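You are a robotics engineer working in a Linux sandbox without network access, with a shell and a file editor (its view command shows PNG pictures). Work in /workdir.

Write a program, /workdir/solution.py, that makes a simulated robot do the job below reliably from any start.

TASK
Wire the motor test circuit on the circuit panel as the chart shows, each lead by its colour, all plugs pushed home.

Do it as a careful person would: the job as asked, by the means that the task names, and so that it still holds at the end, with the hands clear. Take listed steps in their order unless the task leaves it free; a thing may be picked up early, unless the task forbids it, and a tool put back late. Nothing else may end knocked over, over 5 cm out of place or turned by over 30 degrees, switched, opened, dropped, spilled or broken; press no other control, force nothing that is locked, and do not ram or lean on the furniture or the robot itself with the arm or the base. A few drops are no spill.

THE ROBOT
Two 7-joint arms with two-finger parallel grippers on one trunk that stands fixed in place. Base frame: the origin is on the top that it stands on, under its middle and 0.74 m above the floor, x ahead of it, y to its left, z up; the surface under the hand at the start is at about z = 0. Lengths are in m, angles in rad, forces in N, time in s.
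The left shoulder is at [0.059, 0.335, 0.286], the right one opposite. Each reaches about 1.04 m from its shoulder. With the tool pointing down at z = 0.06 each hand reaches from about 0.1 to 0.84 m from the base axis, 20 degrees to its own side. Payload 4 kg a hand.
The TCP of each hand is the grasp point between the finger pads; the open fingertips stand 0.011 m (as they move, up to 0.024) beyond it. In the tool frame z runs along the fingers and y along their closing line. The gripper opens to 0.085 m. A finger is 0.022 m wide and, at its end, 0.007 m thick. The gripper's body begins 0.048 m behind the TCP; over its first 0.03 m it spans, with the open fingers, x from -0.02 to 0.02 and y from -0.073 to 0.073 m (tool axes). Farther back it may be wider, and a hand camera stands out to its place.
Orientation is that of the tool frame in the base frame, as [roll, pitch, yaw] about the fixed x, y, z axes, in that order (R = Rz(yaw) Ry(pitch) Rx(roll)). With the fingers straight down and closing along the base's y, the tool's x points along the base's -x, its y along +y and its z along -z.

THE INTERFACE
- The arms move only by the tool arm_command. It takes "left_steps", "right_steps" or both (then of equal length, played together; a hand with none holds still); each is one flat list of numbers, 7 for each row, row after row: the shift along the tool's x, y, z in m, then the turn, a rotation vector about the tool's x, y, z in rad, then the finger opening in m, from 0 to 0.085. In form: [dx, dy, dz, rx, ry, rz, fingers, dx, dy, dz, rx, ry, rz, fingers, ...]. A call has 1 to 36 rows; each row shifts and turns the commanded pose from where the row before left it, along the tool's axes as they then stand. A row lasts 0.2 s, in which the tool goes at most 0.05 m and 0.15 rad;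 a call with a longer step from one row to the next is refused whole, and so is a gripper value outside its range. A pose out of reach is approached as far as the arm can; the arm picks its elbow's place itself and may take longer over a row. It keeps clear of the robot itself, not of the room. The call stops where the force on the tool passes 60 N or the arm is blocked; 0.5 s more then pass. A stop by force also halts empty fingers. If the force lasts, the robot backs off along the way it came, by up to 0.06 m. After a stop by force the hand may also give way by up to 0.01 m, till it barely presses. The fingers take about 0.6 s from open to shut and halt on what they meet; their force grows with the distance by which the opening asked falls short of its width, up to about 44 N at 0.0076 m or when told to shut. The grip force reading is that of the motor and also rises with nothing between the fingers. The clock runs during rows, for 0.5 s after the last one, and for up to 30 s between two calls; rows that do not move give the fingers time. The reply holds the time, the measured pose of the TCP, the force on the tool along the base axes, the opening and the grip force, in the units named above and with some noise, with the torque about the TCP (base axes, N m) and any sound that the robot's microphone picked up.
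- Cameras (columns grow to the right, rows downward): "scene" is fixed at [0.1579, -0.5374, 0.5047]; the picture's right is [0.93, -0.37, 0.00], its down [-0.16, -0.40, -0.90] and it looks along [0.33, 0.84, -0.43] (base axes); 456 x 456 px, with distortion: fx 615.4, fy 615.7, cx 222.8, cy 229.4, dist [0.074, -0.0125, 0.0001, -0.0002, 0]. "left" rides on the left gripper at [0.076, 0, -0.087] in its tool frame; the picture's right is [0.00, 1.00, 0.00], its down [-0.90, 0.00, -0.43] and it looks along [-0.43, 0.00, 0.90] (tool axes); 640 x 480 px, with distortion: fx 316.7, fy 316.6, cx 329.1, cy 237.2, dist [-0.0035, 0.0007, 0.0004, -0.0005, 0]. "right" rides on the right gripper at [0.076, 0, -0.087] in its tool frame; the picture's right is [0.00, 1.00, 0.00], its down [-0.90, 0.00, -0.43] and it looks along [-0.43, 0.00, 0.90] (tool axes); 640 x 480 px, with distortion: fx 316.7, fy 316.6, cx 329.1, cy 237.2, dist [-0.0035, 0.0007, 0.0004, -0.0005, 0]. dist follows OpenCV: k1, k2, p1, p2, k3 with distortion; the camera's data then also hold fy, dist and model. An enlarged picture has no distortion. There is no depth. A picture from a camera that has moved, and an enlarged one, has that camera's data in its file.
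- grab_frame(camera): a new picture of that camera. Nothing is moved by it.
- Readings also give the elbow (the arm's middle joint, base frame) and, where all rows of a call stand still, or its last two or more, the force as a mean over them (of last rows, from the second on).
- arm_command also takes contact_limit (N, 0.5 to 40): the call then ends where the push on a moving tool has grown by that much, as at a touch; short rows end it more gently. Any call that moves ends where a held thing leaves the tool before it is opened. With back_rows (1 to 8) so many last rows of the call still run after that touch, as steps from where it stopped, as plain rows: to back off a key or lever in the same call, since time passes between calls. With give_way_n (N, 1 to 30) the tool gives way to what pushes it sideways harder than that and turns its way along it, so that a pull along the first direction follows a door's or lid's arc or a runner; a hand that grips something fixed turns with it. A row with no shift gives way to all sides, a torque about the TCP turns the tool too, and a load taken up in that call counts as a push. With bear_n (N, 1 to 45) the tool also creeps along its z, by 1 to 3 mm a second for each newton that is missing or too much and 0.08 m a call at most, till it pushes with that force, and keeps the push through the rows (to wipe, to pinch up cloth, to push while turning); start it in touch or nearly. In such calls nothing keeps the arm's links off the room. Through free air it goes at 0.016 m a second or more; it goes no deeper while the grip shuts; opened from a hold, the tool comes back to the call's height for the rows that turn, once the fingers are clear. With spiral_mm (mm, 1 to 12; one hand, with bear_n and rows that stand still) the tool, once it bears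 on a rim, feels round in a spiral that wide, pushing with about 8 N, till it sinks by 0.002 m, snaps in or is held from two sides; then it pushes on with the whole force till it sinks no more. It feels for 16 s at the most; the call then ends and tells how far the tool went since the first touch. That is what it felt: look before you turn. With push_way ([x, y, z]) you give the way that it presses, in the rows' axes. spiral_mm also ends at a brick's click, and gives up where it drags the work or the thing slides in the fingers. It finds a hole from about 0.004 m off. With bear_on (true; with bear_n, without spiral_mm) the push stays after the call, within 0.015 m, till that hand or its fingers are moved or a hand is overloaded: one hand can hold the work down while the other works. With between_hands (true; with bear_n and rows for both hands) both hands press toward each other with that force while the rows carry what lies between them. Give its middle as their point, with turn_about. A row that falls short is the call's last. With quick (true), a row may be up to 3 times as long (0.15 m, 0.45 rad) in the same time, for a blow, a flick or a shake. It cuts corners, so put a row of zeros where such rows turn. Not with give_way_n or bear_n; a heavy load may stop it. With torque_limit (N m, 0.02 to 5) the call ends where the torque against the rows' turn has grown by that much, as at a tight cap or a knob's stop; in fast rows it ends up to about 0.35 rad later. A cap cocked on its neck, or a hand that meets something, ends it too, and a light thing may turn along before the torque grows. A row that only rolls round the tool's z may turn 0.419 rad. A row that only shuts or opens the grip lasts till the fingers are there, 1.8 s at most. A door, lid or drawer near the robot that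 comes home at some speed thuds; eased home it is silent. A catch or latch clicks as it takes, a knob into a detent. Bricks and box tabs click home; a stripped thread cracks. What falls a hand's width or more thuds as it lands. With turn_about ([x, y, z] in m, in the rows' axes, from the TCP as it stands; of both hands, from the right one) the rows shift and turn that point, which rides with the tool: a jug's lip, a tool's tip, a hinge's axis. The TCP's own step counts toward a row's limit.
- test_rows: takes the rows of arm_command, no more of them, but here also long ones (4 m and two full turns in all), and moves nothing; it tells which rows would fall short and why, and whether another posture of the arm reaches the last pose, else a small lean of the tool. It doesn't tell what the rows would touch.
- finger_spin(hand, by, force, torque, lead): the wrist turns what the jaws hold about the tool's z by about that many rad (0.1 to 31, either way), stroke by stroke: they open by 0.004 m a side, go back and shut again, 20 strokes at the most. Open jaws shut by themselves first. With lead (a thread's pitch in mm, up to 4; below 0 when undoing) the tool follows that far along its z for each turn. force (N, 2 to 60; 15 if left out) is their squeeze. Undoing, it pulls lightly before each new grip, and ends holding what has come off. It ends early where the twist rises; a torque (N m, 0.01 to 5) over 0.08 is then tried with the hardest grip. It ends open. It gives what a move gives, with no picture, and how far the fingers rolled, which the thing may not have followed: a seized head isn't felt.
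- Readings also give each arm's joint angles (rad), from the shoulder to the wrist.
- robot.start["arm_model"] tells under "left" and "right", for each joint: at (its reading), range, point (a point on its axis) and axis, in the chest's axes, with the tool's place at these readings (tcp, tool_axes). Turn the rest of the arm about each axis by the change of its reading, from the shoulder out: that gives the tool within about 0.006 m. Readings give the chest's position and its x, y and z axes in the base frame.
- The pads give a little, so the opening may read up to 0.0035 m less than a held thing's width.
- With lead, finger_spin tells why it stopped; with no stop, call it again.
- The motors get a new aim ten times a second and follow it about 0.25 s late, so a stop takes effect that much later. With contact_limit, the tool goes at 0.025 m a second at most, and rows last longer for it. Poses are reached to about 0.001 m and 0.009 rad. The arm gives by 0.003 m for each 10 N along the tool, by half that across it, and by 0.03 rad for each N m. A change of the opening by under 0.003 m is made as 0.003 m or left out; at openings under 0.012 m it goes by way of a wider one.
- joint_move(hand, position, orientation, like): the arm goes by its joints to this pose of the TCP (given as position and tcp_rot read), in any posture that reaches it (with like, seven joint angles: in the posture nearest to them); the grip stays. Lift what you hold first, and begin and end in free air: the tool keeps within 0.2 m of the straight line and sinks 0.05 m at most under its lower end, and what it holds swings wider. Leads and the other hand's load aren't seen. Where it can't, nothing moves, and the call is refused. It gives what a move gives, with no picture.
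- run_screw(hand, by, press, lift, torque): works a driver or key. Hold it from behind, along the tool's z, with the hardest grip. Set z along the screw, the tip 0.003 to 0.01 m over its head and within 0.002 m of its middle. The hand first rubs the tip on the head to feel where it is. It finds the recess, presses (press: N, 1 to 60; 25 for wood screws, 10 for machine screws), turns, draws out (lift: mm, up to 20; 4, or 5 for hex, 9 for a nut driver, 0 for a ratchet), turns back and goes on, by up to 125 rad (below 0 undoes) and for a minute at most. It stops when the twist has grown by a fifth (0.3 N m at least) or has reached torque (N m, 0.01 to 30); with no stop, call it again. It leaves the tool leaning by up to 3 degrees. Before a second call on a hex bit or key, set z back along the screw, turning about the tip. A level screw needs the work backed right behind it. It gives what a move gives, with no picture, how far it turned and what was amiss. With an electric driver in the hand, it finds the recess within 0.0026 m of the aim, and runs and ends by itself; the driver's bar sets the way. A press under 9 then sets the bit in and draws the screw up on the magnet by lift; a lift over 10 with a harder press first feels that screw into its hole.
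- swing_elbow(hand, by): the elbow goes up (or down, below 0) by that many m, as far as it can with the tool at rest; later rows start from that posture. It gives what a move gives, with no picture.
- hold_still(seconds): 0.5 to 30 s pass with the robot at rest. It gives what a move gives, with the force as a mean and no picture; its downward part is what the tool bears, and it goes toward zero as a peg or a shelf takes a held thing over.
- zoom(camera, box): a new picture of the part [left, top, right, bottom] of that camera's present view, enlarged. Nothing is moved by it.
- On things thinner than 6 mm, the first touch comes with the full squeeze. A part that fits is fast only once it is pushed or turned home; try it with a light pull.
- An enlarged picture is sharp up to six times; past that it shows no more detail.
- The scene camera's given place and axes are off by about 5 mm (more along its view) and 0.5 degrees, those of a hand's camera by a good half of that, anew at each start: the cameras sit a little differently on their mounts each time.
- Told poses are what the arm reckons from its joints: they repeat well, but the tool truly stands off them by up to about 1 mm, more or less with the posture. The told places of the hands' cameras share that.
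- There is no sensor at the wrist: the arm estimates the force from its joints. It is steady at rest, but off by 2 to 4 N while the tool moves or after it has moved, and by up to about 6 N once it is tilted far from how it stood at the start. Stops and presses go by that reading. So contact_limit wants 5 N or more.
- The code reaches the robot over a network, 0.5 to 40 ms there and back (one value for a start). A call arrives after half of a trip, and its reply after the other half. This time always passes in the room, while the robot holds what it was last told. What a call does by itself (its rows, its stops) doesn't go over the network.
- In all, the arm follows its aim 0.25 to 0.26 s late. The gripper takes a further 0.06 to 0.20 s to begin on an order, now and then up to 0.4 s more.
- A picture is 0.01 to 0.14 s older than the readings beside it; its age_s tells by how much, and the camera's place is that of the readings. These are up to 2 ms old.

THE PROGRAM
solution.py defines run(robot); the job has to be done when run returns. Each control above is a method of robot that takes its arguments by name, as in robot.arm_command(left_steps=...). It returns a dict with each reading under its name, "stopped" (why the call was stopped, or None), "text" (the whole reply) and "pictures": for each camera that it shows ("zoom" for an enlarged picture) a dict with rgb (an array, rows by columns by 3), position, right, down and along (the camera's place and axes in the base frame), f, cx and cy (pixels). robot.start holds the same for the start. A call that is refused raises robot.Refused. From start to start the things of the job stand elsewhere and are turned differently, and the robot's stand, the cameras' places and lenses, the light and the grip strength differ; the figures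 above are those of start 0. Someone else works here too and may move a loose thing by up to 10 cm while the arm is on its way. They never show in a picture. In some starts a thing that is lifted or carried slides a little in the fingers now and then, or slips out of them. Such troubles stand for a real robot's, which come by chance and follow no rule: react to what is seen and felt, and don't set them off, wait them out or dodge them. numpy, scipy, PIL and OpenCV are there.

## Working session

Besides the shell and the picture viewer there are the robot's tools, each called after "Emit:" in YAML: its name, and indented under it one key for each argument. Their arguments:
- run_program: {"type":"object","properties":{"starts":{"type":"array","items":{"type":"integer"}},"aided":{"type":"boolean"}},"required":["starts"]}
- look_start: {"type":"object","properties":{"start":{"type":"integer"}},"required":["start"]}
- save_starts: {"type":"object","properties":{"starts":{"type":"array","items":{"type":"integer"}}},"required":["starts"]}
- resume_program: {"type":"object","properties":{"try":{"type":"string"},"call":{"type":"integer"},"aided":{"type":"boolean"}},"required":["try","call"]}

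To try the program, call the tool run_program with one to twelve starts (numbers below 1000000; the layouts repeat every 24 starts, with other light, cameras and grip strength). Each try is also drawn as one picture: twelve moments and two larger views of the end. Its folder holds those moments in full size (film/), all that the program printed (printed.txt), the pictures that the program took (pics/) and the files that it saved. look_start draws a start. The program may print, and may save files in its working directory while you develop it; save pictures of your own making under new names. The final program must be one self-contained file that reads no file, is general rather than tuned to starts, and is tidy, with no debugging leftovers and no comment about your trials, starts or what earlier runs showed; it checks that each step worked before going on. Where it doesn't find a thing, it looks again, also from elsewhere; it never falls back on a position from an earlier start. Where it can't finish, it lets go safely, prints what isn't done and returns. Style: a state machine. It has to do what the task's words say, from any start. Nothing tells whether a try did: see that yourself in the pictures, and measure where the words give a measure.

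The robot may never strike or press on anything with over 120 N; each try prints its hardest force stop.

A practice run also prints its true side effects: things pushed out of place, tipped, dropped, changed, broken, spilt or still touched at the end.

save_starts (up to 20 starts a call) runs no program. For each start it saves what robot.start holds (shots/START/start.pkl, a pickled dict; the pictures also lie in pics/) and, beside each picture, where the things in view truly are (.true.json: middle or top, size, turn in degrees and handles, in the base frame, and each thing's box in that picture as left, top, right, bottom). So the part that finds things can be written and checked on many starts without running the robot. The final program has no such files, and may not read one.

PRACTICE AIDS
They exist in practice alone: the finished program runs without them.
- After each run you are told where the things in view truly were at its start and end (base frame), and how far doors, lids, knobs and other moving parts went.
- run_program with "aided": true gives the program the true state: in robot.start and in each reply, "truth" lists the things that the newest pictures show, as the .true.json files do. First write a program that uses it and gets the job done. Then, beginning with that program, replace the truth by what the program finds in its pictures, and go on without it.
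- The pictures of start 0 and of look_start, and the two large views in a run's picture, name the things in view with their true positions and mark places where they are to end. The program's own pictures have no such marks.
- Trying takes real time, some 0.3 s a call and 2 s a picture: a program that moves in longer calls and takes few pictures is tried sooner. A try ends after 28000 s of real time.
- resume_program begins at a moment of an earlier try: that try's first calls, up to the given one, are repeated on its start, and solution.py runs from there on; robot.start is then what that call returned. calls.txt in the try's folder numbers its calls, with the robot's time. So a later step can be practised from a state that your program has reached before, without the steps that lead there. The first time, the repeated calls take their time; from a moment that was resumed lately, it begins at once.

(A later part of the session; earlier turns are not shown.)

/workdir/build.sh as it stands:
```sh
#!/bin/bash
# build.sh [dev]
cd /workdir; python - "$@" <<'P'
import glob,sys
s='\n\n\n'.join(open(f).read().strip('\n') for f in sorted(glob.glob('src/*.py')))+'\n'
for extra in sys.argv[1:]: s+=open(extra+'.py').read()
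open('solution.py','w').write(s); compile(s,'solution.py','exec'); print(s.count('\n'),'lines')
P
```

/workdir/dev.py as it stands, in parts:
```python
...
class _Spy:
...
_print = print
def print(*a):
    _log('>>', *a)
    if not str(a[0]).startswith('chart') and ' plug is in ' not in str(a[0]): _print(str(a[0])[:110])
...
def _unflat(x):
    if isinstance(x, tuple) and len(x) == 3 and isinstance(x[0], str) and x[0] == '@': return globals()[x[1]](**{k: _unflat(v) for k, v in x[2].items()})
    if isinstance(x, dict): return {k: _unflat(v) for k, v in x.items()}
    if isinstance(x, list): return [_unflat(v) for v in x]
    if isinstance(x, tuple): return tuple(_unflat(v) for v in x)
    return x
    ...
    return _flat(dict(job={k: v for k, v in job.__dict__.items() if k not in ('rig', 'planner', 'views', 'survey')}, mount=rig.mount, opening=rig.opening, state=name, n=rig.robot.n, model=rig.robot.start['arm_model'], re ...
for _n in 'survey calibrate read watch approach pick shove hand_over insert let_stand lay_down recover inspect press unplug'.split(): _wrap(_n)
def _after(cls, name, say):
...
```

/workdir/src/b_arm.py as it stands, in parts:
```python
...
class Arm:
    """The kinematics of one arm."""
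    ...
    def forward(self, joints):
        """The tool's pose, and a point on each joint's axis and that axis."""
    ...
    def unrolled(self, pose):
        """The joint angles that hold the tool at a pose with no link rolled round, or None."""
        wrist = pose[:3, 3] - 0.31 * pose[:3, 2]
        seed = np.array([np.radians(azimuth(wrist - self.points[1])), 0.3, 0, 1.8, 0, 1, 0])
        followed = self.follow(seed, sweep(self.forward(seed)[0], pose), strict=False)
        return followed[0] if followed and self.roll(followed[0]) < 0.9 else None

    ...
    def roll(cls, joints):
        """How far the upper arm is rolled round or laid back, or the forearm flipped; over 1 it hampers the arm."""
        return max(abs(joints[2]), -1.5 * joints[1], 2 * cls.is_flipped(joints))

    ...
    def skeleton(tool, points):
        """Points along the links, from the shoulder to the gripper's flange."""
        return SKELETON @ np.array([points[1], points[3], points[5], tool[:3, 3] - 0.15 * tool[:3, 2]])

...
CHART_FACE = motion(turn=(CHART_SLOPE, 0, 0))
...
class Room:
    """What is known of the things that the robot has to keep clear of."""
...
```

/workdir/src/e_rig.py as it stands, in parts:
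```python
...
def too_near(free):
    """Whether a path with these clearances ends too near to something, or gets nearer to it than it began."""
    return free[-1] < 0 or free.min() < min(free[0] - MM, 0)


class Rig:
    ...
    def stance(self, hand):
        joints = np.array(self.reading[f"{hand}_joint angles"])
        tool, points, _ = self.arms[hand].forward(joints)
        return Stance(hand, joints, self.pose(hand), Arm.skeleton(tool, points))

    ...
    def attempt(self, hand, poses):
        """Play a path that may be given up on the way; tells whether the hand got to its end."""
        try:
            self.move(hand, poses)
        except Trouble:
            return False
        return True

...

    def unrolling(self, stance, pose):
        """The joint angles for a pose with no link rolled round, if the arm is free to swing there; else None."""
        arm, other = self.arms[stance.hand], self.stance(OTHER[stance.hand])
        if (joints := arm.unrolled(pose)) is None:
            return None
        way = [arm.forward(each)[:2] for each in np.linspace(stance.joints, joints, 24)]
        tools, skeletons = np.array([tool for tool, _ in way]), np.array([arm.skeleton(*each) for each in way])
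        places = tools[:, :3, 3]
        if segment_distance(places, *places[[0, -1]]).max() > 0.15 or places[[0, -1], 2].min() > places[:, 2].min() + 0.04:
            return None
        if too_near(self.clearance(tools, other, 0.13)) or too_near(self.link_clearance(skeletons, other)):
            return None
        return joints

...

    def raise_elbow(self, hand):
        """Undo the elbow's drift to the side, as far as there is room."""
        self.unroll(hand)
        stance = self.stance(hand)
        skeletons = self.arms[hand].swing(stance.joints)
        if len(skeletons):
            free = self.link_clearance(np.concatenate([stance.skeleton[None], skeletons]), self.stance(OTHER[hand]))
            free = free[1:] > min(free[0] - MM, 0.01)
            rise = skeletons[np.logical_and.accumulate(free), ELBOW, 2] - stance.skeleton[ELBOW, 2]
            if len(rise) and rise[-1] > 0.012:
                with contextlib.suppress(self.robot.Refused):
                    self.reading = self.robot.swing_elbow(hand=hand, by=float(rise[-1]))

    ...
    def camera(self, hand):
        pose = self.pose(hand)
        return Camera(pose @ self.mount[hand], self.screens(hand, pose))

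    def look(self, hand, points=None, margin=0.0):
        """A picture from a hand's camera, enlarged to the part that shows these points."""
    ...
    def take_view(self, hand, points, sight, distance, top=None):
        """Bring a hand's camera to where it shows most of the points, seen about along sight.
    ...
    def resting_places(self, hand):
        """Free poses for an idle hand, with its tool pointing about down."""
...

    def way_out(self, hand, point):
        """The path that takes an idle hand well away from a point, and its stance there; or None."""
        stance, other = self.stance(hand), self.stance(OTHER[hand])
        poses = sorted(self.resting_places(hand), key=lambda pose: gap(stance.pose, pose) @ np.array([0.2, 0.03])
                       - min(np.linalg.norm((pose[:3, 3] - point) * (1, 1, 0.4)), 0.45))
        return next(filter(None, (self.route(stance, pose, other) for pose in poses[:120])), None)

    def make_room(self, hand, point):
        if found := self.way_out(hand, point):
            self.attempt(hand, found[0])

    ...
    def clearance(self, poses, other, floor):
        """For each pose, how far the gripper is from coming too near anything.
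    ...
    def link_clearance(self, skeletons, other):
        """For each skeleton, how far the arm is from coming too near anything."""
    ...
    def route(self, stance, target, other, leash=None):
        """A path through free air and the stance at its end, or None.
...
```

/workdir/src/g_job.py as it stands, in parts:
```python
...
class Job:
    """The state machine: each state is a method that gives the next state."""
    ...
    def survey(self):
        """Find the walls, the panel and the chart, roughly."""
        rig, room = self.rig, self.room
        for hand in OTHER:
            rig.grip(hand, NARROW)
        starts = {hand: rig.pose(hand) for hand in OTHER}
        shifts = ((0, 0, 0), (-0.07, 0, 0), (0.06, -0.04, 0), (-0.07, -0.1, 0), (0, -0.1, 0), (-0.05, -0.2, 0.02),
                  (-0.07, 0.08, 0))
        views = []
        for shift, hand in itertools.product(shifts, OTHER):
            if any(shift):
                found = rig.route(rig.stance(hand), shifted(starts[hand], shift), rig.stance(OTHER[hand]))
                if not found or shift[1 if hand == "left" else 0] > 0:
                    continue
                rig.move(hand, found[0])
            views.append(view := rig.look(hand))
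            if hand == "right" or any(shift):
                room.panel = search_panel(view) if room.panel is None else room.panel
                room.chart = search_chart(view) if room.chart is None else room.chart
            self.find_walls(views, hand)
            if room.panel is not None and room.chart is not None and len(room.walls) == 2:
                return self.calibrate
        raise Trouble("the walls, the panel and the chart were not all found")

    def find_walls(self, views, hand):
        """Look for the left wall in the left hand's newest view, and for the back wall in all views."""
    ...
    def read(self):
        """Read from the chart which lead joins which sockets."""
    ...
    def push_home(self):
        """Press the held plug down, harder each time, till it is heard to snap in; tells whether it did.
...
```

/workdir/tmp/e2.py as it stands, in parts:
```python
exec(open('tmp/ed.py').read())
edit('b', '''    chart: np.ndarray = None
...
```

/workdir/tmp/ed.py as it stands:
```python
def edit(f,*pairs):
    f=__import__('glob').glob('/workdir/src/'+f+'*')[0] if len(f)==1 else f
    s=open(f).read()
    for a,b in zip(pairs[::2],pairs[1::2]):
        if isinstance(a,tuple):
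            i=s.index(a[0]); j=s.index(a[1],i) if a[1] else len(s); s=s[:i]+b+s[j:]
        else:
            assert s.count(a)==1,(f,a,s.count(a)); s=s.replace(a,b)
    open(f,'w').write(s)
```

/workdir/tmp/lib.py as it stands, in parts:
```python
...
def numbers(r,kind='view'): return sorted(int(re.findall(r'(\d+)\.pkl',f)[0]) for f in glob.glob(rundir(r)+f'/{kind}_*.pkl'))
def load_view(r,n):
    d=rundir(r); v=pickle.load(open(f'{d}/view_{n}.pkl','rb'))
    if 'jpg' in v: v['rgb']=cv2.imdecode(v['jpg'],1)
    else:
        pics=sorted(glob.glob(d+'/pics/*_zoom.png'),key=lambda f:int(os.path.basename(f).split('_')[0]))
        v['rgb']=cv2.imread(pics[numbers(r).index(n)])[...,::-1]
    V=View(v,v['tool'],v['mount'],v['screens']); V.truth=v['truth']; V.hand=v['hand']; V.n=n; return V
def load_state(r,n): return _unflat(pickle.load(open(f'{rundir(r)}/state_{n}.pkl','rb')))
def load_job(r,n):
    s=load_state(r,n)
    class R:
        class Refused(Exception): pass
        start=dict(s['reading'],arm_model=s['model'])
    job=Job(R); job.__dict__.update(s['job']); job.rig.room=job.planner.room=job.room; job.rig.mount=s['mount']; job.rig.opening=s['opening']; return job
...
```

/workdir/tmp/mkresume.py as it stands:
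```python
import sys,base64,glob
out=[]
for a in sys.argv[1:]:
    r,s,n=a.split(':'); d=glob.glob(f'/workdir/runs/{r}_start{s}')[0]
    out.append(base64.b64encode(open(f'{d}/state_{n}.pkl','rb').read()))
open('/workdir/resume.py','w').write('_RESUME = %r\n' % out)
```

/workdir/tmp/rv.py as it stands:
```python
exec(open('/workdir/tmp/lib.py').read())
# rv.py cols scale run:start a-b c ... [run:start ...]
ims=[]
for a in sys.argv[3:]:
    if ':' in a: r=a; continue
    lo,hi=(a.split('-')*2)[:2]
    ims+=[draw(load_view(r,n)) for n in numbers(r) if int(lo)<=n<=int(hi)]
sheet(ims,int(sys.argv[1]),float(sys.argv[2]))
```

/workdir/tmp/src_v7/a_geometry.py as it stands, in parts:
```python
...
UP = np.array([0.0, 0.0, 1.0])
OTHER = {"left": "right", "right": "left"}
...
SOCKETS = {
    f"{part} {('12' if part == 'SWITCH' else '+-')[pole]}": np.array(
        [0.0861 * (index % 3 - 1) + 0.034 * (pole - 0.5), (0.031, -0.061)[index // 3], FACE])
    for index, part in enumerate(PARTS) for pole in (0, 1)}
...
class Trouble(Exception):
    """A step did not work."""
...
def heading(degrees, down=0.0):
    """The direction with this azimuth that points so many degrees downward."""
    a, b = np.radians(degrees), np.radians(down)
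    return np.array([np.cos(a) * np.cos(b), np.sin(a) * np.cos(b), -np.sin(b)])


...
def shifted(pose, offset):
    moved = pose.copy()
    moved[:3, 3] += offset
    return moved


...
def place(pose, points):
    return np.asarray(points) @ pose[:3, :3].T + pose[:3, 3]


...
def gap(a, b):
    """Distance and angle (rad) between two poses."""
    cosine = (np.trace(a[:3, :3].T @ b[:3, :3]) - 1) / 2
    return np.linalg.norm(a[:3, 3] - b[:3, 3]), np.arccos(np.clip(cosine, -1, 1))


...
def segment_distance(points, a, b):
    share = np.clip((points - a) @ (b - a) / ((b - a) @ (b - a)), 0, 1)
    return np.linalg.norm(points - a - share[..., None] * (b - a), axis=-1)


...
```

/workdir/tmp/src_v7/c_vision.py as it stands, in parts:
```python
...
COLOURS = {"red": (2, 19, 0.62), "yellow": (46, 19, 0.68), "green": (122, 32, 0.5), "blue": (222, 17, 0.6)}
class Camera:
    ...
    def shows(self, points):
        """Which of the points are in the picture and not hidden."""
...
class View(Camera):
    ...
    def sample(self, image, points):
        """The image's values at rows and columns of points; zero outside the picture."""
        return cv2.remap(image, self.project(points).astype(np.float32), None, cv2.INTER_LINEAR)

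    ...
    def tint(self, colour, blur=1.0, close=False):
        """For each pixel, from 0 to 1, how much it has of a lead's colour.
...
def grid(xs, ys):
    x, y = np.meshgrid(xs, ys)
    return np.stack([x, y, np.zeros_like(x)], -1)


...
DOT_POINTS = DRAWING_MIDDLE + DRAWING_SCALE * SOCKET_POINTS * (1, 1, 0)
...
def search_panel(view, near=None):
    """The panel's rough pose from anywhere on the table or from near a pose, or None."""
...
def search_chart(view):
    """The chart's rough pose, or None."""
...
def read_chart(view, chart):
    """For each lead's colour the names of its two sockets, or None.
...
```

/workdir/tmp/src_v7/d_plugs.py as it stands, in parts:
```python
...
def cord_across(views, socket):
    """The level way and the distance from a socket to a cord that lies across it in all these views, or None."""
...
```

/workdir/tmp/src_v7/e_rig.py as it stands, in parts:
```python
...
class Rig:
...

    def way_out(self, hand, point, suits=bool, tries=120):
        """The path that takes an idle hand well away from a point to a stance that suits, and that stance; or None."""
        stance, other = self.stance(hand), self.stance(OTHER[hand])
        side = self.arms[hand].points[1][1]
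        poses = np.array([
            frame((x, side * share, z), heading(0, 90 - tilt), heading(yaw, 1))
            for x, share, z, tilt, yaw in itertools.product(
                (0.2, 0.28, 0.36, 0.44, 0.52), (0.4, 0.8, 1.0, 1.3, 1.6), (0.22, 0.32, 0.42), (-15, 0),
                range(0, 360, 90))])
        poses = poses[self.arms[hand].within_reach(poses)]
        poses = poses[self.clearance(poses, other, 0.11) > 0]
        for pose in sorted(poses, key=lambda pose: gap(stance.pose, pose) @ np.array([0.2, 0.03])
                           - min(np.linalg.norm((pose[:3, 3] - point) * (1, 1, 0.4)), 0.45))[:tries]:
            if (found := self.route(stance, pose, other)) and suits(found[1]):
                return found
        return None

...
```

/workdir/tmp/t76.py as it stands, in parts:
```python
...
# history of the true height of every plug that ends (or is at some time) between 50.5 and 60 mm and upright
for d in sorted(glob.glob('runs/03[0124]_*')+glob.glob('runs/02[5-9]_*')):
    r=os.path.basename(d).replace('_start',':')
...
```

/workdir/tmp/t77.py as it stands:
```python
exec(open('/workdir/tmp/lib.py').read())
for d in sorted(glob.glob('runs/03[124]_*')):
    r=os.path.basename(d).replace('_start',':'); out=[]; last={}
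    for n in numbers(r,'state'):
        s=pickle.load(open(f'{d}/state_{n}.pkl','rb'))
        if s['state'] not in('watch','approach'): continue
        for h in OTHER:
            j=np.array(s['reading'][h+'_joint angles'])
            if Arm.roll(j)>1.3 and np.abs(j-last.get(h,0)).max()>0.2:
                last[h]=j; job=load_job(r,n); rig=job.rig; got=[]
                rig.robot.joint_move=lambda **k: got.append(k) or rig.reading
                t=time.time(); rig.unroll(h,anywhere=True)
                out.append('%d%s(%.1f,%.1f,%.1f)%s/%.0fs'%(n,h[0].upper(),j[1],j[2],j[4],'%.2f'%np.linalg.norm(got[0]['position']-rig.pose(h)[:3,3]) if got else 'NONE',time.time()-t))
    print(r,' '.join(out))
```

```bash
cd /workdir && export OMP_NUM_THREADS=1 OPENBLAS_NUM_THREADS=1; cat > tmp/t78.py <<'E'
exec(open('/workdir/tmp/lib.py').read())
import collections
for a in sys.argv[1:]:
    r,s,n,h=a.split(':'); h={'L':'left','R':'right'}[h]
    job=load_job(r+':'+s,int(n)); rig=job.rig; stance=rig.stance(h); arm=rig.arms[h]; other=rig.stance(OTHER[h])
    C=collections.Counter(); best=[]
    for pose in rig.resting_places(h):
        j=arm.unrolled(pose)
        if j is None: C['ik']+=1; continue
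        way=[arm.forward(e)[:2] for e in np.linspace(stance.joints,j,24)]
        tools,sk=np.array([t for t,_ in way]),np.array([arm.skeleton(*e) for e in way]); pl=tools[:,:3,3]
        stray=segment_distance(pl,*pl[[0,-1]]).max(); sink=pl[[0,-1],2].min()-pl[:,2].min()
        c,l=rig.clearance(tools,other,0.13),rig.link_clearance(sk,other)
        C['stray'*(stray>0.15)+'sink'*(sink>0.04)+'C'*too_near(c)+'L'*too_near(l)]+=1
        best.append((stray,sink,c.min(),l.min()))
    print(a,stance.joints,stance.pose[:3,3],other.pose[:3,3],dict(C),np.array(best).min(0)[:2],np.array(best).max(0)[2:])
E
sed -i "s/'stray'\*(stray>0.15)+'sink'\*(sink>0.04)+'C'\*too_near(c)+'L'\*too_near(l)/'stray'*int(stray>0.15)+'sink'*int(sink>0.04)+'C'*int(too_near(c))+'L'*int(too_near(l))/" tmp/t78.py; python tmp/t78.py 034:134:55:R 034:136:95:L 032:69:205:L 032:69:525:L 032:53:73:R 031:71:396:R 031:32:170:L
```

```text
034:134:55:R [ 0.672  0.691 -0.637  2.019  2.793  0.368 -2.25 ] [0.284 0.254 0.17 ] [0.301 0.477 0.362] {'stray': 119, 'strayL': 107, 'ik': 48, 'strayC': 58, 'strayCL': 263} [0.155 0.   ] [0.014 0.034]
034:136:95:L [ 0.326 -1.141 -1.751  2.175 -0.024  1.061  2.117] [0.025 0.119 0.203] [0.187 0.074 0.23 ] {'CL': 119, 'ik': 147, 'C': 7, 'strayCL': 264, 'strayC': 5} [0.055 0.   ] [-0.012  0.025]
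032:69:205:L [ 0.45  -0.442 -1.836  2.262  0.417  1.127  1.632] [0.041 0.129 0.251] [0.361 0.296 0.23 ] {'CL': 105, 'ik': 112, 'L': 19, 'strayCL': 127, 'strayL': 2} [0.003 0.   ] [ 0.013 -0.002]
032:69:525:L [-2.545 -1.178 -1.311  1.923 -0.939  1.695 -1.782] [0.38  0.409 0.159] [ 0.28  -0.133  0.218] {'L': 178, 'ik': 163, 'strayL': 205, 'stray': 8, 'CL': 10, 'strayCL': 11} [0.04 0.  ] [0.003 0.004]
032:53:73:R [ 2.793 -0.965  1.731  1.698  0.375  0.977  1.101] [0.388 0.025 0.23 ] [0.521 0.269 0.319] {'strayL': 149, 'L': 25, 'CL': 104, 'ik': 47, 'strayCL': 250} [0.077 0.   ] [ 0.064 -0.055]
031:71:396:R [ 2.496 -0.988  1.213  2.046  0.747  1.377 -2.513] [ 0.316 -0.153  0.23 ] [ 0.347 -0.018  0.219] {'L': 331, 'ik': 43, 'CL': 77, 'strayL': 50, 'strayCL': 57} [0.039 0.   ] [ 0.057 -0.025]
031:32:170:L [-0.375  1.232 -1.325  1.368  0.421  1.944  0.358] [0.364 0.229 0.2  ] [0.242 0.201 0.16 ] {'ik': 107, 'CL': 41, 'sinkCL': 46, 'L': 180} [0.005 0.   ] [ 0.003 -0.028]
```

```bash
cd /workdir && export OMP_NUM_THREADS=1 OPENBLAS_NUM_THREADS=1; python - <<'E'
exec(open('tmp/ed.py').read())
edit('e', ('    def unrolling(self, stance, pose):', '    def raise_elbow'), '''    def unrolling(self, stance, pose=None):
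        """A pose, by default just over the present one, and its joint angles with no link rolled round.

        None unless the arm is free to swing there.
        """
        arm, other = self.arms[stance.hand], self.stance(OTHER[stance.hand])
        pose = shifted(stance.pose, 0.04 * UP) if pose is None else pose
        if (joints := arm.unrolled(pose)) is None:
            return None
        way = [arm.forward(each)[:2] for each in np.linspace(stance.joints, joints, 24)]
        tools, skeletons = np.array([tool for tool, _ in way]), np.array([arm.skeleton(*each) for each in way])
        places, ends = tools[:, :3, 3], tools[[0, -1], :3, 3]
        if segment_distance(places, *ends).max() > 0.185 or places[:, 2].min() < ends[:, 2].min() - 0.04:
            return None
        if too_near(self.clearance(tools, other, 0.13)) or too_near(self.link_clearance(skeletons, other)):
            return None
        return pose, joints

    def unroll(self, hand, anywhere=False):
        """Swing an empty hand's arm back by its joints if a link has rolled round toward its stops.

        With anywhere, the hand may go to a resting place for that.
        """
        stance = self.stance(hand)
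        if Arm.roll(stance.joints) < 1 or not self.opening[hand]:
            return
        anywhere, poses = anywhere and Arm.roll(stance.joints) > 1.3, [None]
        if anywhere:
            poses += sorted(self.resting_places(hand), key=lambda pose: gap(stance.pose, pose) @ np.array([1, 0.1]))
        for pose, joints in filter(None, (self.unrolling(stance, each) for each in poses)):
            with contextlib.suppress(self.robot.Refused):
                self.reading = self.robot.joint_move(
                    hand=hand, position=pose[:3, 3].tolist(), like=joints.tolist(),
                    orientation=Rotation.from_matrix(pose[:3, :3]).as_euler("xyz").tolist())
                return
        found = anywhere and self.way_out(hand, self.pose(OTHER[hand])[:3, 3],
                                          lambda end: Arm.roll(end.joints) < 1 or self.unrolling(end), 600)
        if found and self.attempt(hand, found[0]):
            self.unroll(hand)

''',
('    def way_out(self', '    def make_room'), '''    def way_out(self, hand, point, suits=bool, tries=120):
        """The path that takes an idle hand well away from a point to a stance that suits, and that stance; or None."""
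        stance, other = self.stance(hand), self.stance(OTHER[hand])
        for pose in sorted(self.resting_places(hand), key=lambda pose: gap(stance.pose, pose) @ np.array([0.2, 0.03])
                           - min(np.linalg.norm((pose[:3, 3] - point) * (1, 1, 0.4)), 0.45))[:tries]:
            if (found := self.route(stance, pose, other)) and suits(found[1]):
                return found
        return None

''')
E
sed -i 's/rig.robot.joint_move=/rig.attempt=lambda h,p: got.append(dict(position=p[-1][:3,3]+9)); rig.robot.joint_move=/' tmp/t77.py; python tmp/t77.py | grep "("; cat > tmp/t79.py <<'E'
exec(open('/workdir/tmp/lib.py').read())
for r in sys.argv[1:]:
    S=numbers(r,'state'); n=[k for k in S if load_state(r,k)['state']=='calibrate'][0]
    room=Room(); out=[]
    job=load_job(r,0); job.room=job.rig.room=room; views=[]
    for k in numbers(r):
        if k>n: break
        v=load_view(r,k); views.append(v)
        if v.hand=='right' or len(views)>2:
            if room.panel is None: room.panel=search_panel(v)
            if room.chart is None: room.chart=search_chart(v)
        job.find_walls(views,v.hand)
        out.append('%d%s:%s%s%s'%(k,v.hand[0],'P'*(room.panel is not None),'C'*(room.chart is not None),''.join(w[0].upper() for w in room.walls)))
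    print(r,' '.join(out))
E
python tmp/t79.py 034:120 034:122 034:132 034:134 034:135 034:139 031:30 031:32
```

```text
031:30 102L(-1.4,-0.8,-0.5)0.25/0s 110L(0.5,-1.8,0.7)0.04/0s
031:32 170L(1.2,-1.3,0.4)15.88/3s
031:45 128L(1.4,1.9,-0.5)0.25/1s 668L(-0.9,-0.7,-0.8)0.07/0s
031:52 328R(0.2,1.3,-0.7)0.04/0s 371R(-0.1,1.4,0.6)0.04/0s
031:58 307R(0.2,1.4,-0.3)0.00/0s 404R(-1.2,1.5,0.5)0.42/2s 422R(-1.0,1.8,0.3)0.32/1s 1335R(0.6,-1.4,0.7)0.00/0s
031:59 65R(0.1,1.6,-0.4)0.04/0s 369R(-0.9,1.2,0.8)0.04/0s
031:71 396R(-1.0,1.2,0.7)NONE/7s 401R(-1.4,1.0,1.5)0.21/0s 505R(-1.1,1.1,0.4)0.03/0s
032:34 25L(-0.6,-2.2,-0.4)0.08/0s
032:41 224L(0.6,-1.9,0.3)0.13/0s
032:53 36R(-1.0,1.8,0.5)0.16/0s 73R(-1.0,1.7,0.4)15.35/6s 78R(-1.1,1.6,0.5)15.35/4s 121R(-1.1,1.2,1.0)0.04/0s 357R(0.2,1.6,0.1)0.04/0s
032:69 205L(-0.4,-1.8,0.4)16.01/3s 525L(-1.2,-1.3,-0.9)0.07/0s
032:76 24L(0.0,-2.4,-0.1)0.00/0s 66R(0.5,1.3,-0.6)0.02/0s
032:95 25L(-0.5,-2.4,-0.4)0.16/0s 273R(0.4,2.0,-0.6)0.10/0s
034:132 272L(0.3,-2.5,0.8)0.13/0s
034:134 55R(0.7,-0.6,2.8)0.42/1s
034:135 45R(0.7,-0.6,2.8)NONE/6s 85R(0.3,-1.7,0.3)0.04/0s
034:136 95L(-1.1,-1.8,-0.0)16.14/4s
034:120 3l:L 4r:PLB 6l:PLB 8r:PLB 10l:PLB 12l:PCLB
034:122 3l:L 4r:PLB 6l:PLB 8r:PLB 10l:PLB 12l:PLB 14r:PLB 16l:PLB 18r:PLB 20l:PLB 22r:PLB 24r:PLB 27l:PCLB 28r:PCLB 30l:PCLB
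034:132 3l:L 4r:PLB 6l:PLB 8r:PLB 10l:PLB 12r:PLB 14l:PLB 16r:PLB 19l:PCLB
034:134 3l:L 4r:PLB 6l:PLB 8r:PLB 10l:PLB 12l:PLB 14r:PLB 16l:PLB 18r:PLB 20r:PLB 23l:PLB 24r:PLB 26l:PLB 28r:PLB 30l:PCLB
034:135 3l:L 4r:PLB 6l:PLB 8r:PLB 10l:PLB 12l:PLB 14r:PLB 16l:PLB 18r:PLB 20l:PCLB
034:139 3l:L 4r:PLB 6l:PLB 8r:PLB 10l:PLB 12l:PCLB
031:30 3l:L 4r:PLB 6l:PLB 8r:PLB 10l:PLB 12l:PCLB
031:32 3l:L 4r:PLB 6l:PLB 8r:PLB 10l:PLB 12r:PLB 14l:PLB 16r:PCLB
```

```bash
cd /workdir && export OMP_NUM_THREADS=1 OPENBLAS_NUM_THREADS=1; python - <<'E'
exec(open('tmp/ed.py').read())
edit('g', '''        """Find the walls, the panel and the chart, roughly."""
''', '''        """Find the walls and the panel, roughly, and the chart if it is in sight."""
''',
'''            if room.panel is not None and room.chart is not None and len(room.walls) == 2:
                return self.calibrate
        raise Trouble("the walls, the panel and the chart were not all found")
''', '''            if room.panel is not None and len(room.walls) == 2:
                return self.seek_chart if room.chart is None else self.calibrate
        raise Trouble("the walls and the panel were not all found")

    def seek_chart(self):
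        """Look for the chart beyond the panel, from high above and from several sides."""
        rig, room = self.rig, self.room
        patch = grid((-0.05, 0.05), np.linspace(-0.15, 0.15, 4)).reshape(-1, 3)
        for hand, aside, turn in (("right", -0.05, 10), ("left", 0, -25), ("right", -0.2, 0), ("left", 0.15, -10)):
            if rig.take_view(hand, room.panel[:3, 3] + (0.25, aside, 0.13) + patch, heading(turn, 45), 0.45):
                room.chart = search_chart(rig.look(hand))
            if room.chart is not None:
                return self.calibrate
            rig.make_room(hand, room.panel[:3, 3])
        raise Trouble("the chart was not found")
''')
edit('dev.py', "'survey calibrate", "'survey seek_chart calibrate")
E
for d in runs/03[124]_*; do echo -n "${d##*start}:$(awk '/^READ/{p=1} /^WATCH/{exit} p&&/make room/{n++} END{print n+0}' $d/log.txt) "; done; echo; sed -n '/^READ/,/^WATCH/p' runs/032_start69/log.txt | head -30 | tr '\n' '|'; python tmp/rv.py 4 0.7 032:69 18-45 034:134 44-50 | tail -1
```

```text
30:0 32:0 45:0 52:0 58:0 59:1 61:1 71:0 34:1 41:2 46:0 53:2 69:4 76:1 82:0 95:1 120:1 121:0 122:1 123:0 127:1 129:0 132:0 134:1 135:1 136:0 138:2 139:1 
READ #17 t=32|   make room left|   make room right|   make room right|   part l8/10|   make room left|   cpu 8|>> read: the chart could not be read|READ #31 t=69|>> chart: red BATTERY + to SWITCH 2; yellow SWITCH 1 to METER +; green BATTERY - to MOTOR -; blue METER - to MOTOR +|WATCH #33 t=72|
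```

View /workdir/tmp/a.png

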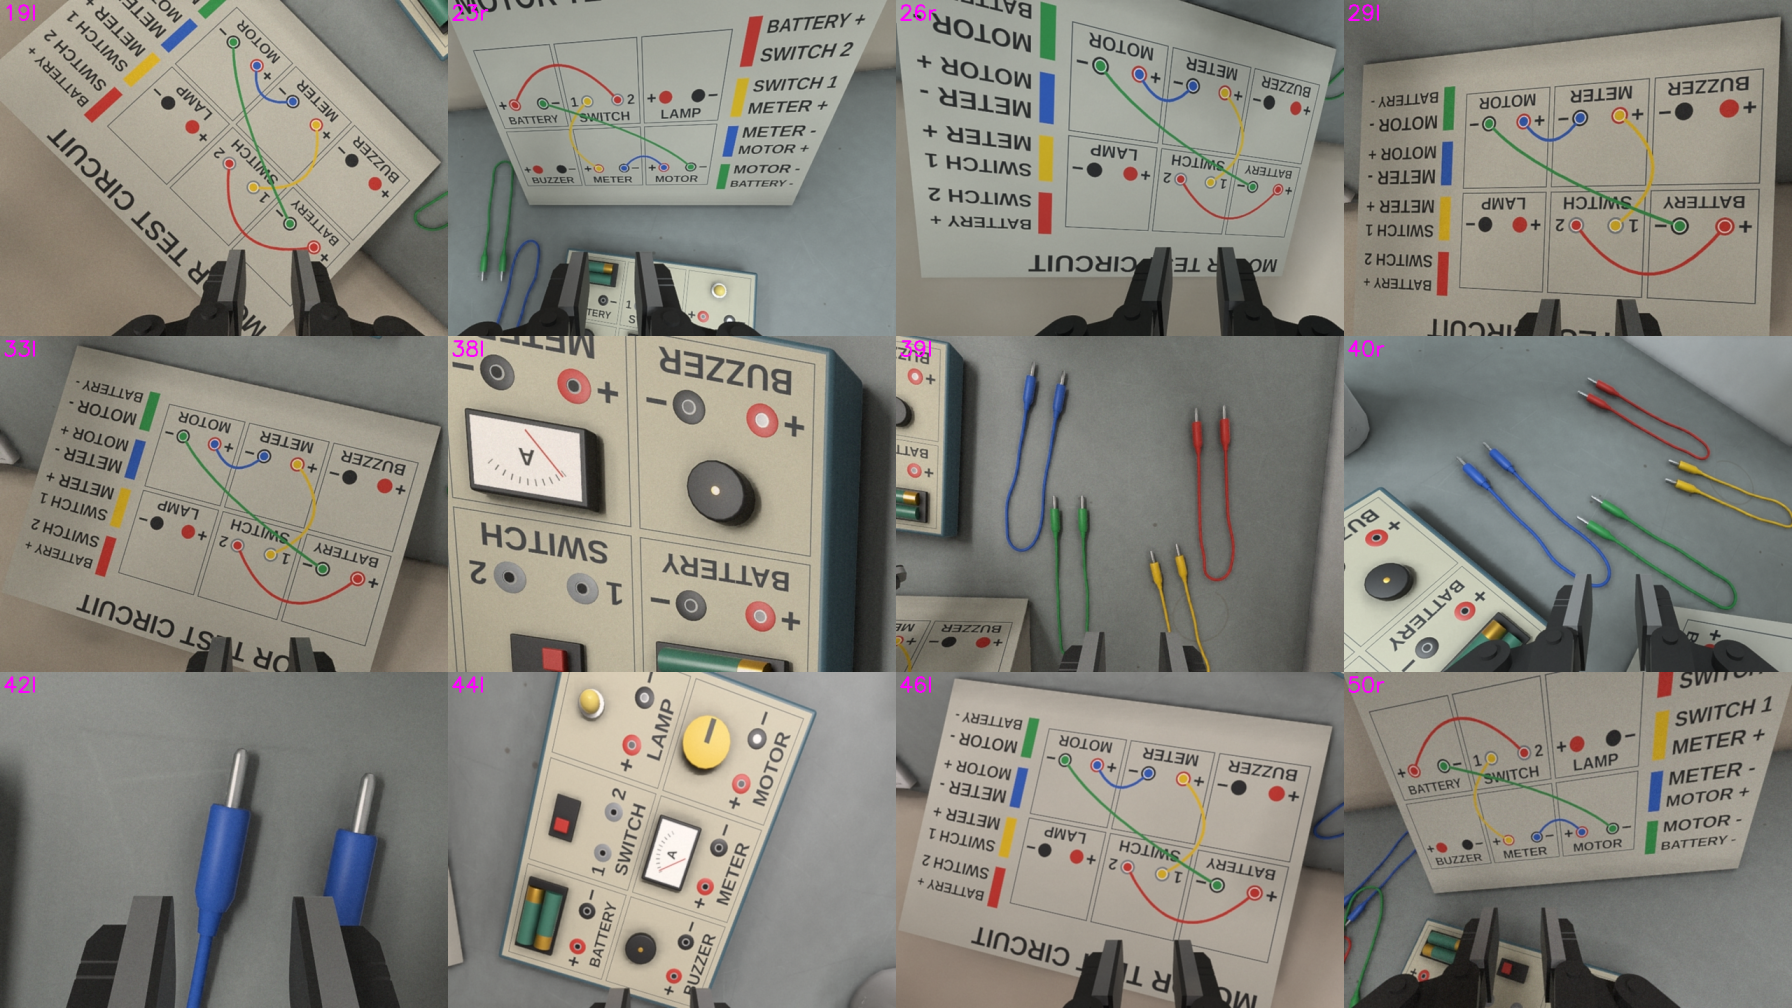

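```bash
cd /workdir && export OMP_NUM_THREADS=1 OPENBLAS_NUM_THREADS=1; cat > tmp/t80.py <<'E'
exec(open('/workdir/tmp/lib.py').read())
data=[]
for d in sorted(glob.glob('runs/03[0124]_*')+glob.glob('runs/02[5-9]_*')):
    r=os.path.basename(d).replace('_start',':')
    try:
        S=[(n,pickle.load(open(f'{d}/state_{n}.pkl','rb'))['state']) for n in numbers(r,'state')[:8]]
        a=min(n for n,s in S if s=='read'); b=min(n for n,s in S if s=='watch')
    except ValueError: continue
    for n in numbers(r):
        if a<n<=b:
            v=load_view(r,n); c=search_chart(v)
            data.append((r,n,c))
pickle.dump(data,open('tmp/charts.pkl','wb')); print(len(data),sum(c is None for *_,c in data))
E
python tmp/t80.py; cat > tmp/t81.py <<'E'
exec(open('/workdir/tmp/lib.py').read())
ok=0
for r,n,chart in pickle.load(open('tmp/charts.pkl','rb')):
    if chart is None: print(r,n,'no chart'); continue
    view=load_view(r,n)
    if read_chart(view,chart): ok+=1; continue
    face = chart @ CHART_FACE
    circle = np.array([heading(a) for a in range(0, 360, 15)])
    spots = grid(*[np.arange(-0.005, 0.0051, 0.0005)] * 2).reshape(-1, 1, 3)
    out=[]
    for name, dot in zip(SOCKETS, DOT_POINTS):
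        sh=view.shows(place(face, dot + 0.007 * circle)).all()
        core, ring, rim, card = (view.sample(view.whiteness, place(face, dot + spots + radius * circle)) for radius in (0.003, 0.0054, 0.0071, 0.0095))
        best = (card - rim - core).mean(1).argmax()
        inside = place(face, dot + spots[best] + 0.002 * circle)[None]
        am={c:view.sample(view.tint(c),inside).mean() for c in COLOURS}; c=max(am,key=am.get)
        out.append('%s%.0f,%.0f:%.2f%s%.1f'%('' if sh else 'HID',*spots[best,0,:2]*1000,np.median(ring[best]-core[best])/np.median(card[best]),c[0],am[c]))
    print(r,n,' '.join(out))
print(ok)
E
python tmp/t81.py
```

```text
57 0
027:28 21 HID1,1:0.70r1.0 HID1,0:0.64g1.0 HID0,1:0.76y1.0 HID0,1:0.78r1.0 HID-1,1:0.00r1.0 HID-1,1:-0.00r0.0 HID1,-0:0.00r1.0 HID1,-0:-0.00r0.0 HID1,0:0.60y1.0 HID1,0:0.67b1.0 HID1,0:0.69b1.0 HID1,0:0.61g1.0
027:29 20 0,2:0.61r1.0 -0,2:0.55g1.0 -1,1:0.71y1.0 -2,1:0.77r1.0 -2,1:0.01r1.0 -3,1:-0.01y0.0 HID-1,1:0.00r1.0 -1,1:-0.01y0.0 -1,1:0.51y1.0 -1,1:0.54b0.9 -1,0:0.61b0.9 -1,0:0.47g0.9
031:59 20 HID2,-1:0.67r1.0 HID2,-1:0.65g1.0 HID1,-1:0.76y1.0 HID0,-1:0.78r1.0 HID-0,-1:-0.00r1.0 -1,-1:0.00r0.0 HID1,-1:0.00r1.0 HID1,-1:0.00r0.0 HID1,-1:0.63y1.0 HID1,-1:0.68b1.0 HID1,-1:0.72b1.0 1,-1:0.60g0.9
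031:61 20 HID2,2:0.51r1.0 2,1:0.48g0.9 1,1:0.60y1.0 0,1:0.64r1.0 -0,0:0.01r1.0 -0,-0:0.00r0.0 1,1:0.01r1.0 1,1:0.00r0.0 1,0:0.46y1.0 1,-0:0.50b1.0 1,-1:0.57b1.0 1,-1:0.47g0.9
032:34 22 HID0,1:0.74r1.0 HID0,1:0.73g1.0 HID-1,1:0.80y1.0 HID-1,1:0.89r1.0 HID-2,1:-0.00r1.0 -2,1:0.01r0.0 HID0,-0:0.01r1.0 HID0,0:-0.00r0.0 HID0,0:0.65y1.0 HID0,1:0.73b1.0 HID-0,1:0.78b1.0 -0,1:0.71g1.0
032:41 19 3,2:0.70r1.0 2,1:0.65g1.0 1,1:0.77y1.0 HID1,1:0.80r1.0 HID0,0:0.00r1.0 HID-0,-0:-0.00r0.0 2,2:0.01r1.0 1,1:0.01y0.0 1,1:0.72y1.0 HID1,0:0.80b1.0 HID1,-0:0.78b1.0 HID1,-1:0.66g1.0
032:41 23 HID1,-1:0.69r1.0 HID1,-1:0.71g1.0 HID0,-1:0.82y1.0 HID0,-1:0.85r1.0 HID-0,-0:0.00r1.0 HID-1,-0:-0.00y0.0 HID-1,-2:0.01r1.0 HID-0,-2:-0.00y0.0 HID-0,-2:0.71y1.0 HID0,-2:0.83b1.0 HID0,-1:0.83b1.0 HID0,-1:0.78g1.0
032:53 19 3,1:0.73r1.0 2,1:0.66g1.0 1,1:0.85y1.0 1,1:0.89r1.0 -0,0:0.00r1.0 -1,-0:-0.00r0.0 HID1,1:0.01r1.0 1,1:-0.00r0.0 1,0:0.63y1.0 1,0:0.84b1.0 1,-0:0.80b0.9 1,-1:0.66g1.0
032:53 24 HID1,3:0.66r1.0 HID1,3:0.62g0.9 HID1,3:0.78y1.0 1,3:0.80r1.0 0,3:0.01r1.0 -0,3:-0.00r0.0 HID-1,2:0.01r1.0 HID-0,2:0.01y0.0 HID0,2:0.69y1.0 0,2:0.81b1.0 0,2:0.75b1.0 0,2:0.67g1.0
032:69 19 HID3,3:0.63r1.0 2,3:0.61g1.0 1,2:0.74y1.0 0,2:0.79r1.0 -0,1:-0.00r1.0 -0,1:0.01y0.0 1,3:0.00r1.0 1,3:-0.00y0.0 0,2:0.57y1.0 0,1:0.73b1.0 0,1:0.71b1.0 1,-0:0.63g1.0
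032:69 23 HID3,1:0.58r1.0 3,1:0.55g0.9 2,1:0.68y1.0 2,2:0.73r1.0 1,2:0.01r1.0 1,2:-0.00r0.0 HID1,-0:0.00r1.0 1,-0:-0.02r0.0 1,-0:0.43y0.9 1,-0:0.56b0.9 1,0:0.58b0.9 1,0:0.44g0.9
032:69 26 3,0:0.50r0.9 2,-0:0.51g0.9 1,-1:0.66y1.0 0,-1:0.75r1.0 -0,-1:0.00r1.0 HID-0,-1:0.00r0.0 -1,1:0.00r1.0 -1,0:-0.00r0.0 -1,-0:0.67y1.0 -1,-1:0.72b1.0 -1,-1:0.79b1.0 HID-1,-2:0.70g1.0
032:69 29 HID1,1:0.78r1.0 HID1,0:0.71g1.0 -0,1:0.81y1.0 -1,1:0.84r1.0 -1,0:-0.00r1.0 -2,0:0.00y0.0 HID0,-0:-0.00r1.0 HID0,-0:0.00r0.0 0,-0:0.75y1.0 0,-0:0.85b1.0 0,-0:0.75b1.0 0,-0:0.68g1.0
032:76 21 HID1,-0:0.71r1.0 1,-0:0.68g0.9 1,-1:0.81y1.0 1,-1:0.85r1.0 0,-1:0.00r1.0 0,-1:0.00b0.0 0,-1:0.00r1.0 0,-1:-0.00b0.0 1,-2:0.68y1.0 1,-2:0.69b1.0 1,-2:0.77b1.0 1,-2:0.60g0.9
032:95 21 -1,-1:0.70r1.0 -1,-1:0.73g1.0 -2,-1:0.84y1.0 -2,-0:0.79r1.0 -2,-0:0.00r1.0 -3,-0:0.00r0.0 HID-2,-2:0.00r1.0 -1,-2:0.00r0.0 -1,-2:0.65y1.0 -1,-2:0.72b1.0 -1,-1:0.72b1.0 -1,-1:0.65g0.9
034:120 29 HID-0,-0:0.82r1.0 HID-0,-1:0.67g1.0 HID-1,-0:0.81y1.0 -2,-0:0.60r1.0 -1,-0:0.00r1.0 -2,-0:-0.01r0.0 HID-1,-1:0.00r1.0 HID-1,-1:0.00r0.0 HID-1,-2:0.66y1.0 -1,-1:0.69b1.0 -0,-1:0.77b1.0 -0,-1:0.67g1.0
034:122 46 HID2,2:0.57r1.0 HID1,2:0.65g1.0 HID0,1:0.77y1.0 HID0,1:0.82r1.0 HID-0,1:0.01r1.0 HID-1,0:0.01r0.0 HID0,2:0.00r1.0 HID1,1:0.00r0.0 HID0,1:0.68y1.0 HID0,0:0.82b1.0 HID0,-0:0.81b1.0 HID1,-0:0.67g1.0
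034:127 19 HID0,-0:0.73r1.0 HID0,-0:0.77g1.0 HID-1,-0:0.84y1.0 HID-1,-0:0.90r1.0 HID-1,-0:-0.00r1.0 HID-1,-0:0.01r0.0 HID-0,-1:0.00r1.0 HID-0,-1:-0.00r0.0 HID-0,-1:0.76y1.0 HID0,-1:0.84b1.0 HID0,-1:0.83b1.0 HID1,-1:0.77g1.0
034:134 46 0,1:0.66r1.0 0,1:0.66g1.0 -1,0:0.74y1.0 HID-1,0:0.77r1.0 HID-1,-0:0.01r1.0 HID-1,-0:-0.00r0.0 -1,0:0.00r1.0 -1,0:-0.00r0.0 -1,-0:0.63y1.0 HID-0,-1:0.70b1.0 HID0,-1:0.67b1.0 HID1,-2:0.60g1.0
034:135 36 HID0,-0:0.75r1.0 HID0,-0:0.76g1.0 HID-0,-0:0.83y1.0 HID-1,-0:0.84r1.0 HID-1,-0:0.00r1.0 HID-2,-0:0.00r0.0 HID-0,-1:0.00r1.0 HID-0,-1:0.00r0.0 HID-0,-1:0.72y1.0 HID0,-1:0.77b1.0 HID0,-1:0.77b1.0 HID0,-1:0.67g1.0
034:138 27 HID1,1:0.59r1.0 HID1,1:0.56g0.9 HID0,1:0.65y1.0 HID-0,1:0.70r1.0 HID-1,0:0.01r1.0 HID-1,0:0.00r0.0 HID0,1:0.00r1.0 HID0,1:-0.00r0.0 HID0,1:0.56y1.0 HID0,0:0.60b1.0 HID-0,0:0.62b1.0 HID-0,-0:0.50g0.9
034:138 32 HID0,0:0.63r1.0 HID-0,-0:0.63g0.9 HID-1,-0:0.78y1.0 HID-1,-0:0.81r1.0 HID-1,-1:-0.00r1.0 HID-1,-1:0.00r0.0 HID-2,-1:0.01r1.0 HID-2,-1:-0.00b0.0 HID-2,-1:0.56y1.0 HID-1,-1:0.61b1.0 HID-1,-2:0.72b1.0 HID-1,-2:0.60g0.9
034:139 28 2,1:0.73r1.0 2,0:0.65g1.0 1,0:0.82y1.0 HID1,0:0.84r1.0 HID-0,-0:0.00r1.0 HID-0,-0:0.01r0.0 1,0:-0.00r1.0 1,-0:-0.00r0.0 1,-0:0.68y1.0 HID1,-0:0.68b1.0 HID1,-1:0.77b1.0 HID1,-1:0.63g1.0
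34
```

```bash
cd /workdir && export OMP_NUM_THREADS=1 OPENBLAS_NUM_THREADS=1; python - <<'E'
exec(open('tmp/ed.py').read())
edit('g', '''            chart = search_chart(view)
            if chart is not None:
                room.chart, self.wiring = chart, read_chart(view, chart)
''', '''            if (chart := search_chart(view)) is not None:
                room.chart = chart
                view.screens = rig.camera(hand).screens
                self.wiring = read_chart(view, chart)
''')
E
awk '/^INSERT #5[0-9] /{p=1} p{print} p&&/LET_STAND/{exit}' runs/032_start34/log.txt | cut -c1-150;  awk '/^INSERT #(29|30|31)[0-9] /{p=1} p{print} p&&/LET_STAND/{exit}' runs/032_start53/log.txt | cut -c1-150; cat > expB.py <<'E'


def run(robot):
    spy = _Spy(robot)
    s = min((_unflat(_pickle.loads(__import__('base64').b64decode(x))) for x in _RESUME), key=lambda s: abs(s['reading']['t'] - robot.start['t']))
    spy.start = {**s['reading'], **robot.start, 'arm_model': s['model']}; spy.n = s['n']
    job = Job(spy)
    job.__dict__.update(s['job']); job.rig.room = job.planner.room = job.room; job.rig.mount = s['mount']; job.rig.opening = s['opening']
    rig = job.rig; hand = job.holder
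    socket = job.room.socket(job.errand.socket)
    _print(job.held_height, socket.tolist())
    views = [rig.look(h, socket[None], 0.03) for h in (hand, OTHER[hand])]
    _print(cord_across(views, socket))
    job.push_home()
    views = [rig.look(h, socket[None], 0.03) for h in (hand, OTHER[hand])]
    _print(cord_across(views, socket))
E
python tmp/mkresume.py 034:127:95; ./build.sh dev resume expB
```

```text
INSERT #52 t=144
   panel [ 237.7 -116.9] -90.8
   held [ 4.8 37.4] ang 18 moved [-0.2  0.3] 2 m 0.67 w 10.7 err [ 0.1 -0.4  0.8] tilt 88/2
  #60 arm_command: stopped in row 6 (right hand): the force on the tool changed []
   probe -0.0 0.5 15.3
   probe 0.2 0.0 11.7
   feel True cam -196
  #64 arm_command:  ['heard: snap']
   home True n1 [-0.2  0.5  1.9] F [-1.9 -1.8  3.5]
LET_STAND #65 t=164
INSERT #307 t=605
   wind 87
   panel [250.  -99.3] -115.5
   held [ 3.8 37.9] ang 19 moved [0.2 0.8] 3 m 0.73 w 10.8 err [1.3 0.2 0.6] tilt 86/4
   probe -0.3 -0.2 12.0
   feel True cam 154
  #316 arm_command:  ['heard: snap']
   home True n1 [ 0.3 -0.2  2. ] F [1.7 0.6 0.2]
LET_STAND #317 t=621
2631 lines
```

Emit:
resume_program:
  try: "runs/034_start127"
  call: 91
  aided: true

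```text
start 127: the program ran to its end; ended at 189 s after 9 calls; force stops 0; side effects: cp red a is still touched; picture: runs/036_start127/film.png
truly, at the start (base frame, m): red patch lead middle [0.362, 0.492, 0.005]; red plug middle [0.252, 0.489, 0.006], turned -79.0 degrees; red plug middle [0.259, 0.456, 0.006], turned -79.0 degrees; yellow patch lead middle [0.5, 0.539, 0.002]; yellow plug middle [0.391, 0.523, 0.006], turned -72.0 degrees; yellow plug middle [0.401, 0.49, 0.006], turned -72.0 degrees; blue patch lead middle [0.609, 0.419, 0.002]; blue plug middle [0.501, 0.442, 0.006], turned -93.0 degrees; blue plug middle [0.499, 0.408, 0.006], turned -93.0 degrees; green patch lead middle [0.36, 0.382, 0.002]; green plug middle [0.249, 0.389, 0.006], turned -85.0 degrees; green plug middle [0.252, 0.355, 0.006], turned -85.0 degrees; wiring chart middle [0.59, 0.02, 0.133], turned -83.0 degrees; circuit panel middle [0.311, 0.161, 0.028], turned -78.0 degrees
truly, at the end (base frame, m): red patch lead middle [0.338, 0.192, 0.07]; red plug middle [0.345, 0.151, 0.052], turned -78.0 degrees; red plug middle [0.32, 0.268, 0.05], turned -64.0 degrees; yellow patch lead middle [0.5, 0.539, 0.002]; yellow plug middle [0.391, 0.523, 0.006], turned -72.0 degrees; yellow plug middle [0.401, 0.49, 0.006], turned -72.0 degrees; blue patch lead middle [0.609, 0.419, 0.002]; blue plug middle [0.501, 0.442, 0.006], turned -93.0 degrees; blue plug middle [0.499, 0.408, 0.006], turned -93.0 degrees; green patch lead middle [0.36, 0.382, 0.002]; green plug middle [0.249, 0.389, 0.006], turned -85.0 degrees; green plug middle [0.252, 0.355, 0.006], turned -85.0 degrees; circuit panel middle [0.311, 0.161, 0.028], turned -78.0 degrees; wiring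 chart middle [0.59, 0.02, 0.133], turned -83.0 degrees
0.012389676684525258 [0.34470794066125626, 0.15124831337256, 0.04]
None
None
```

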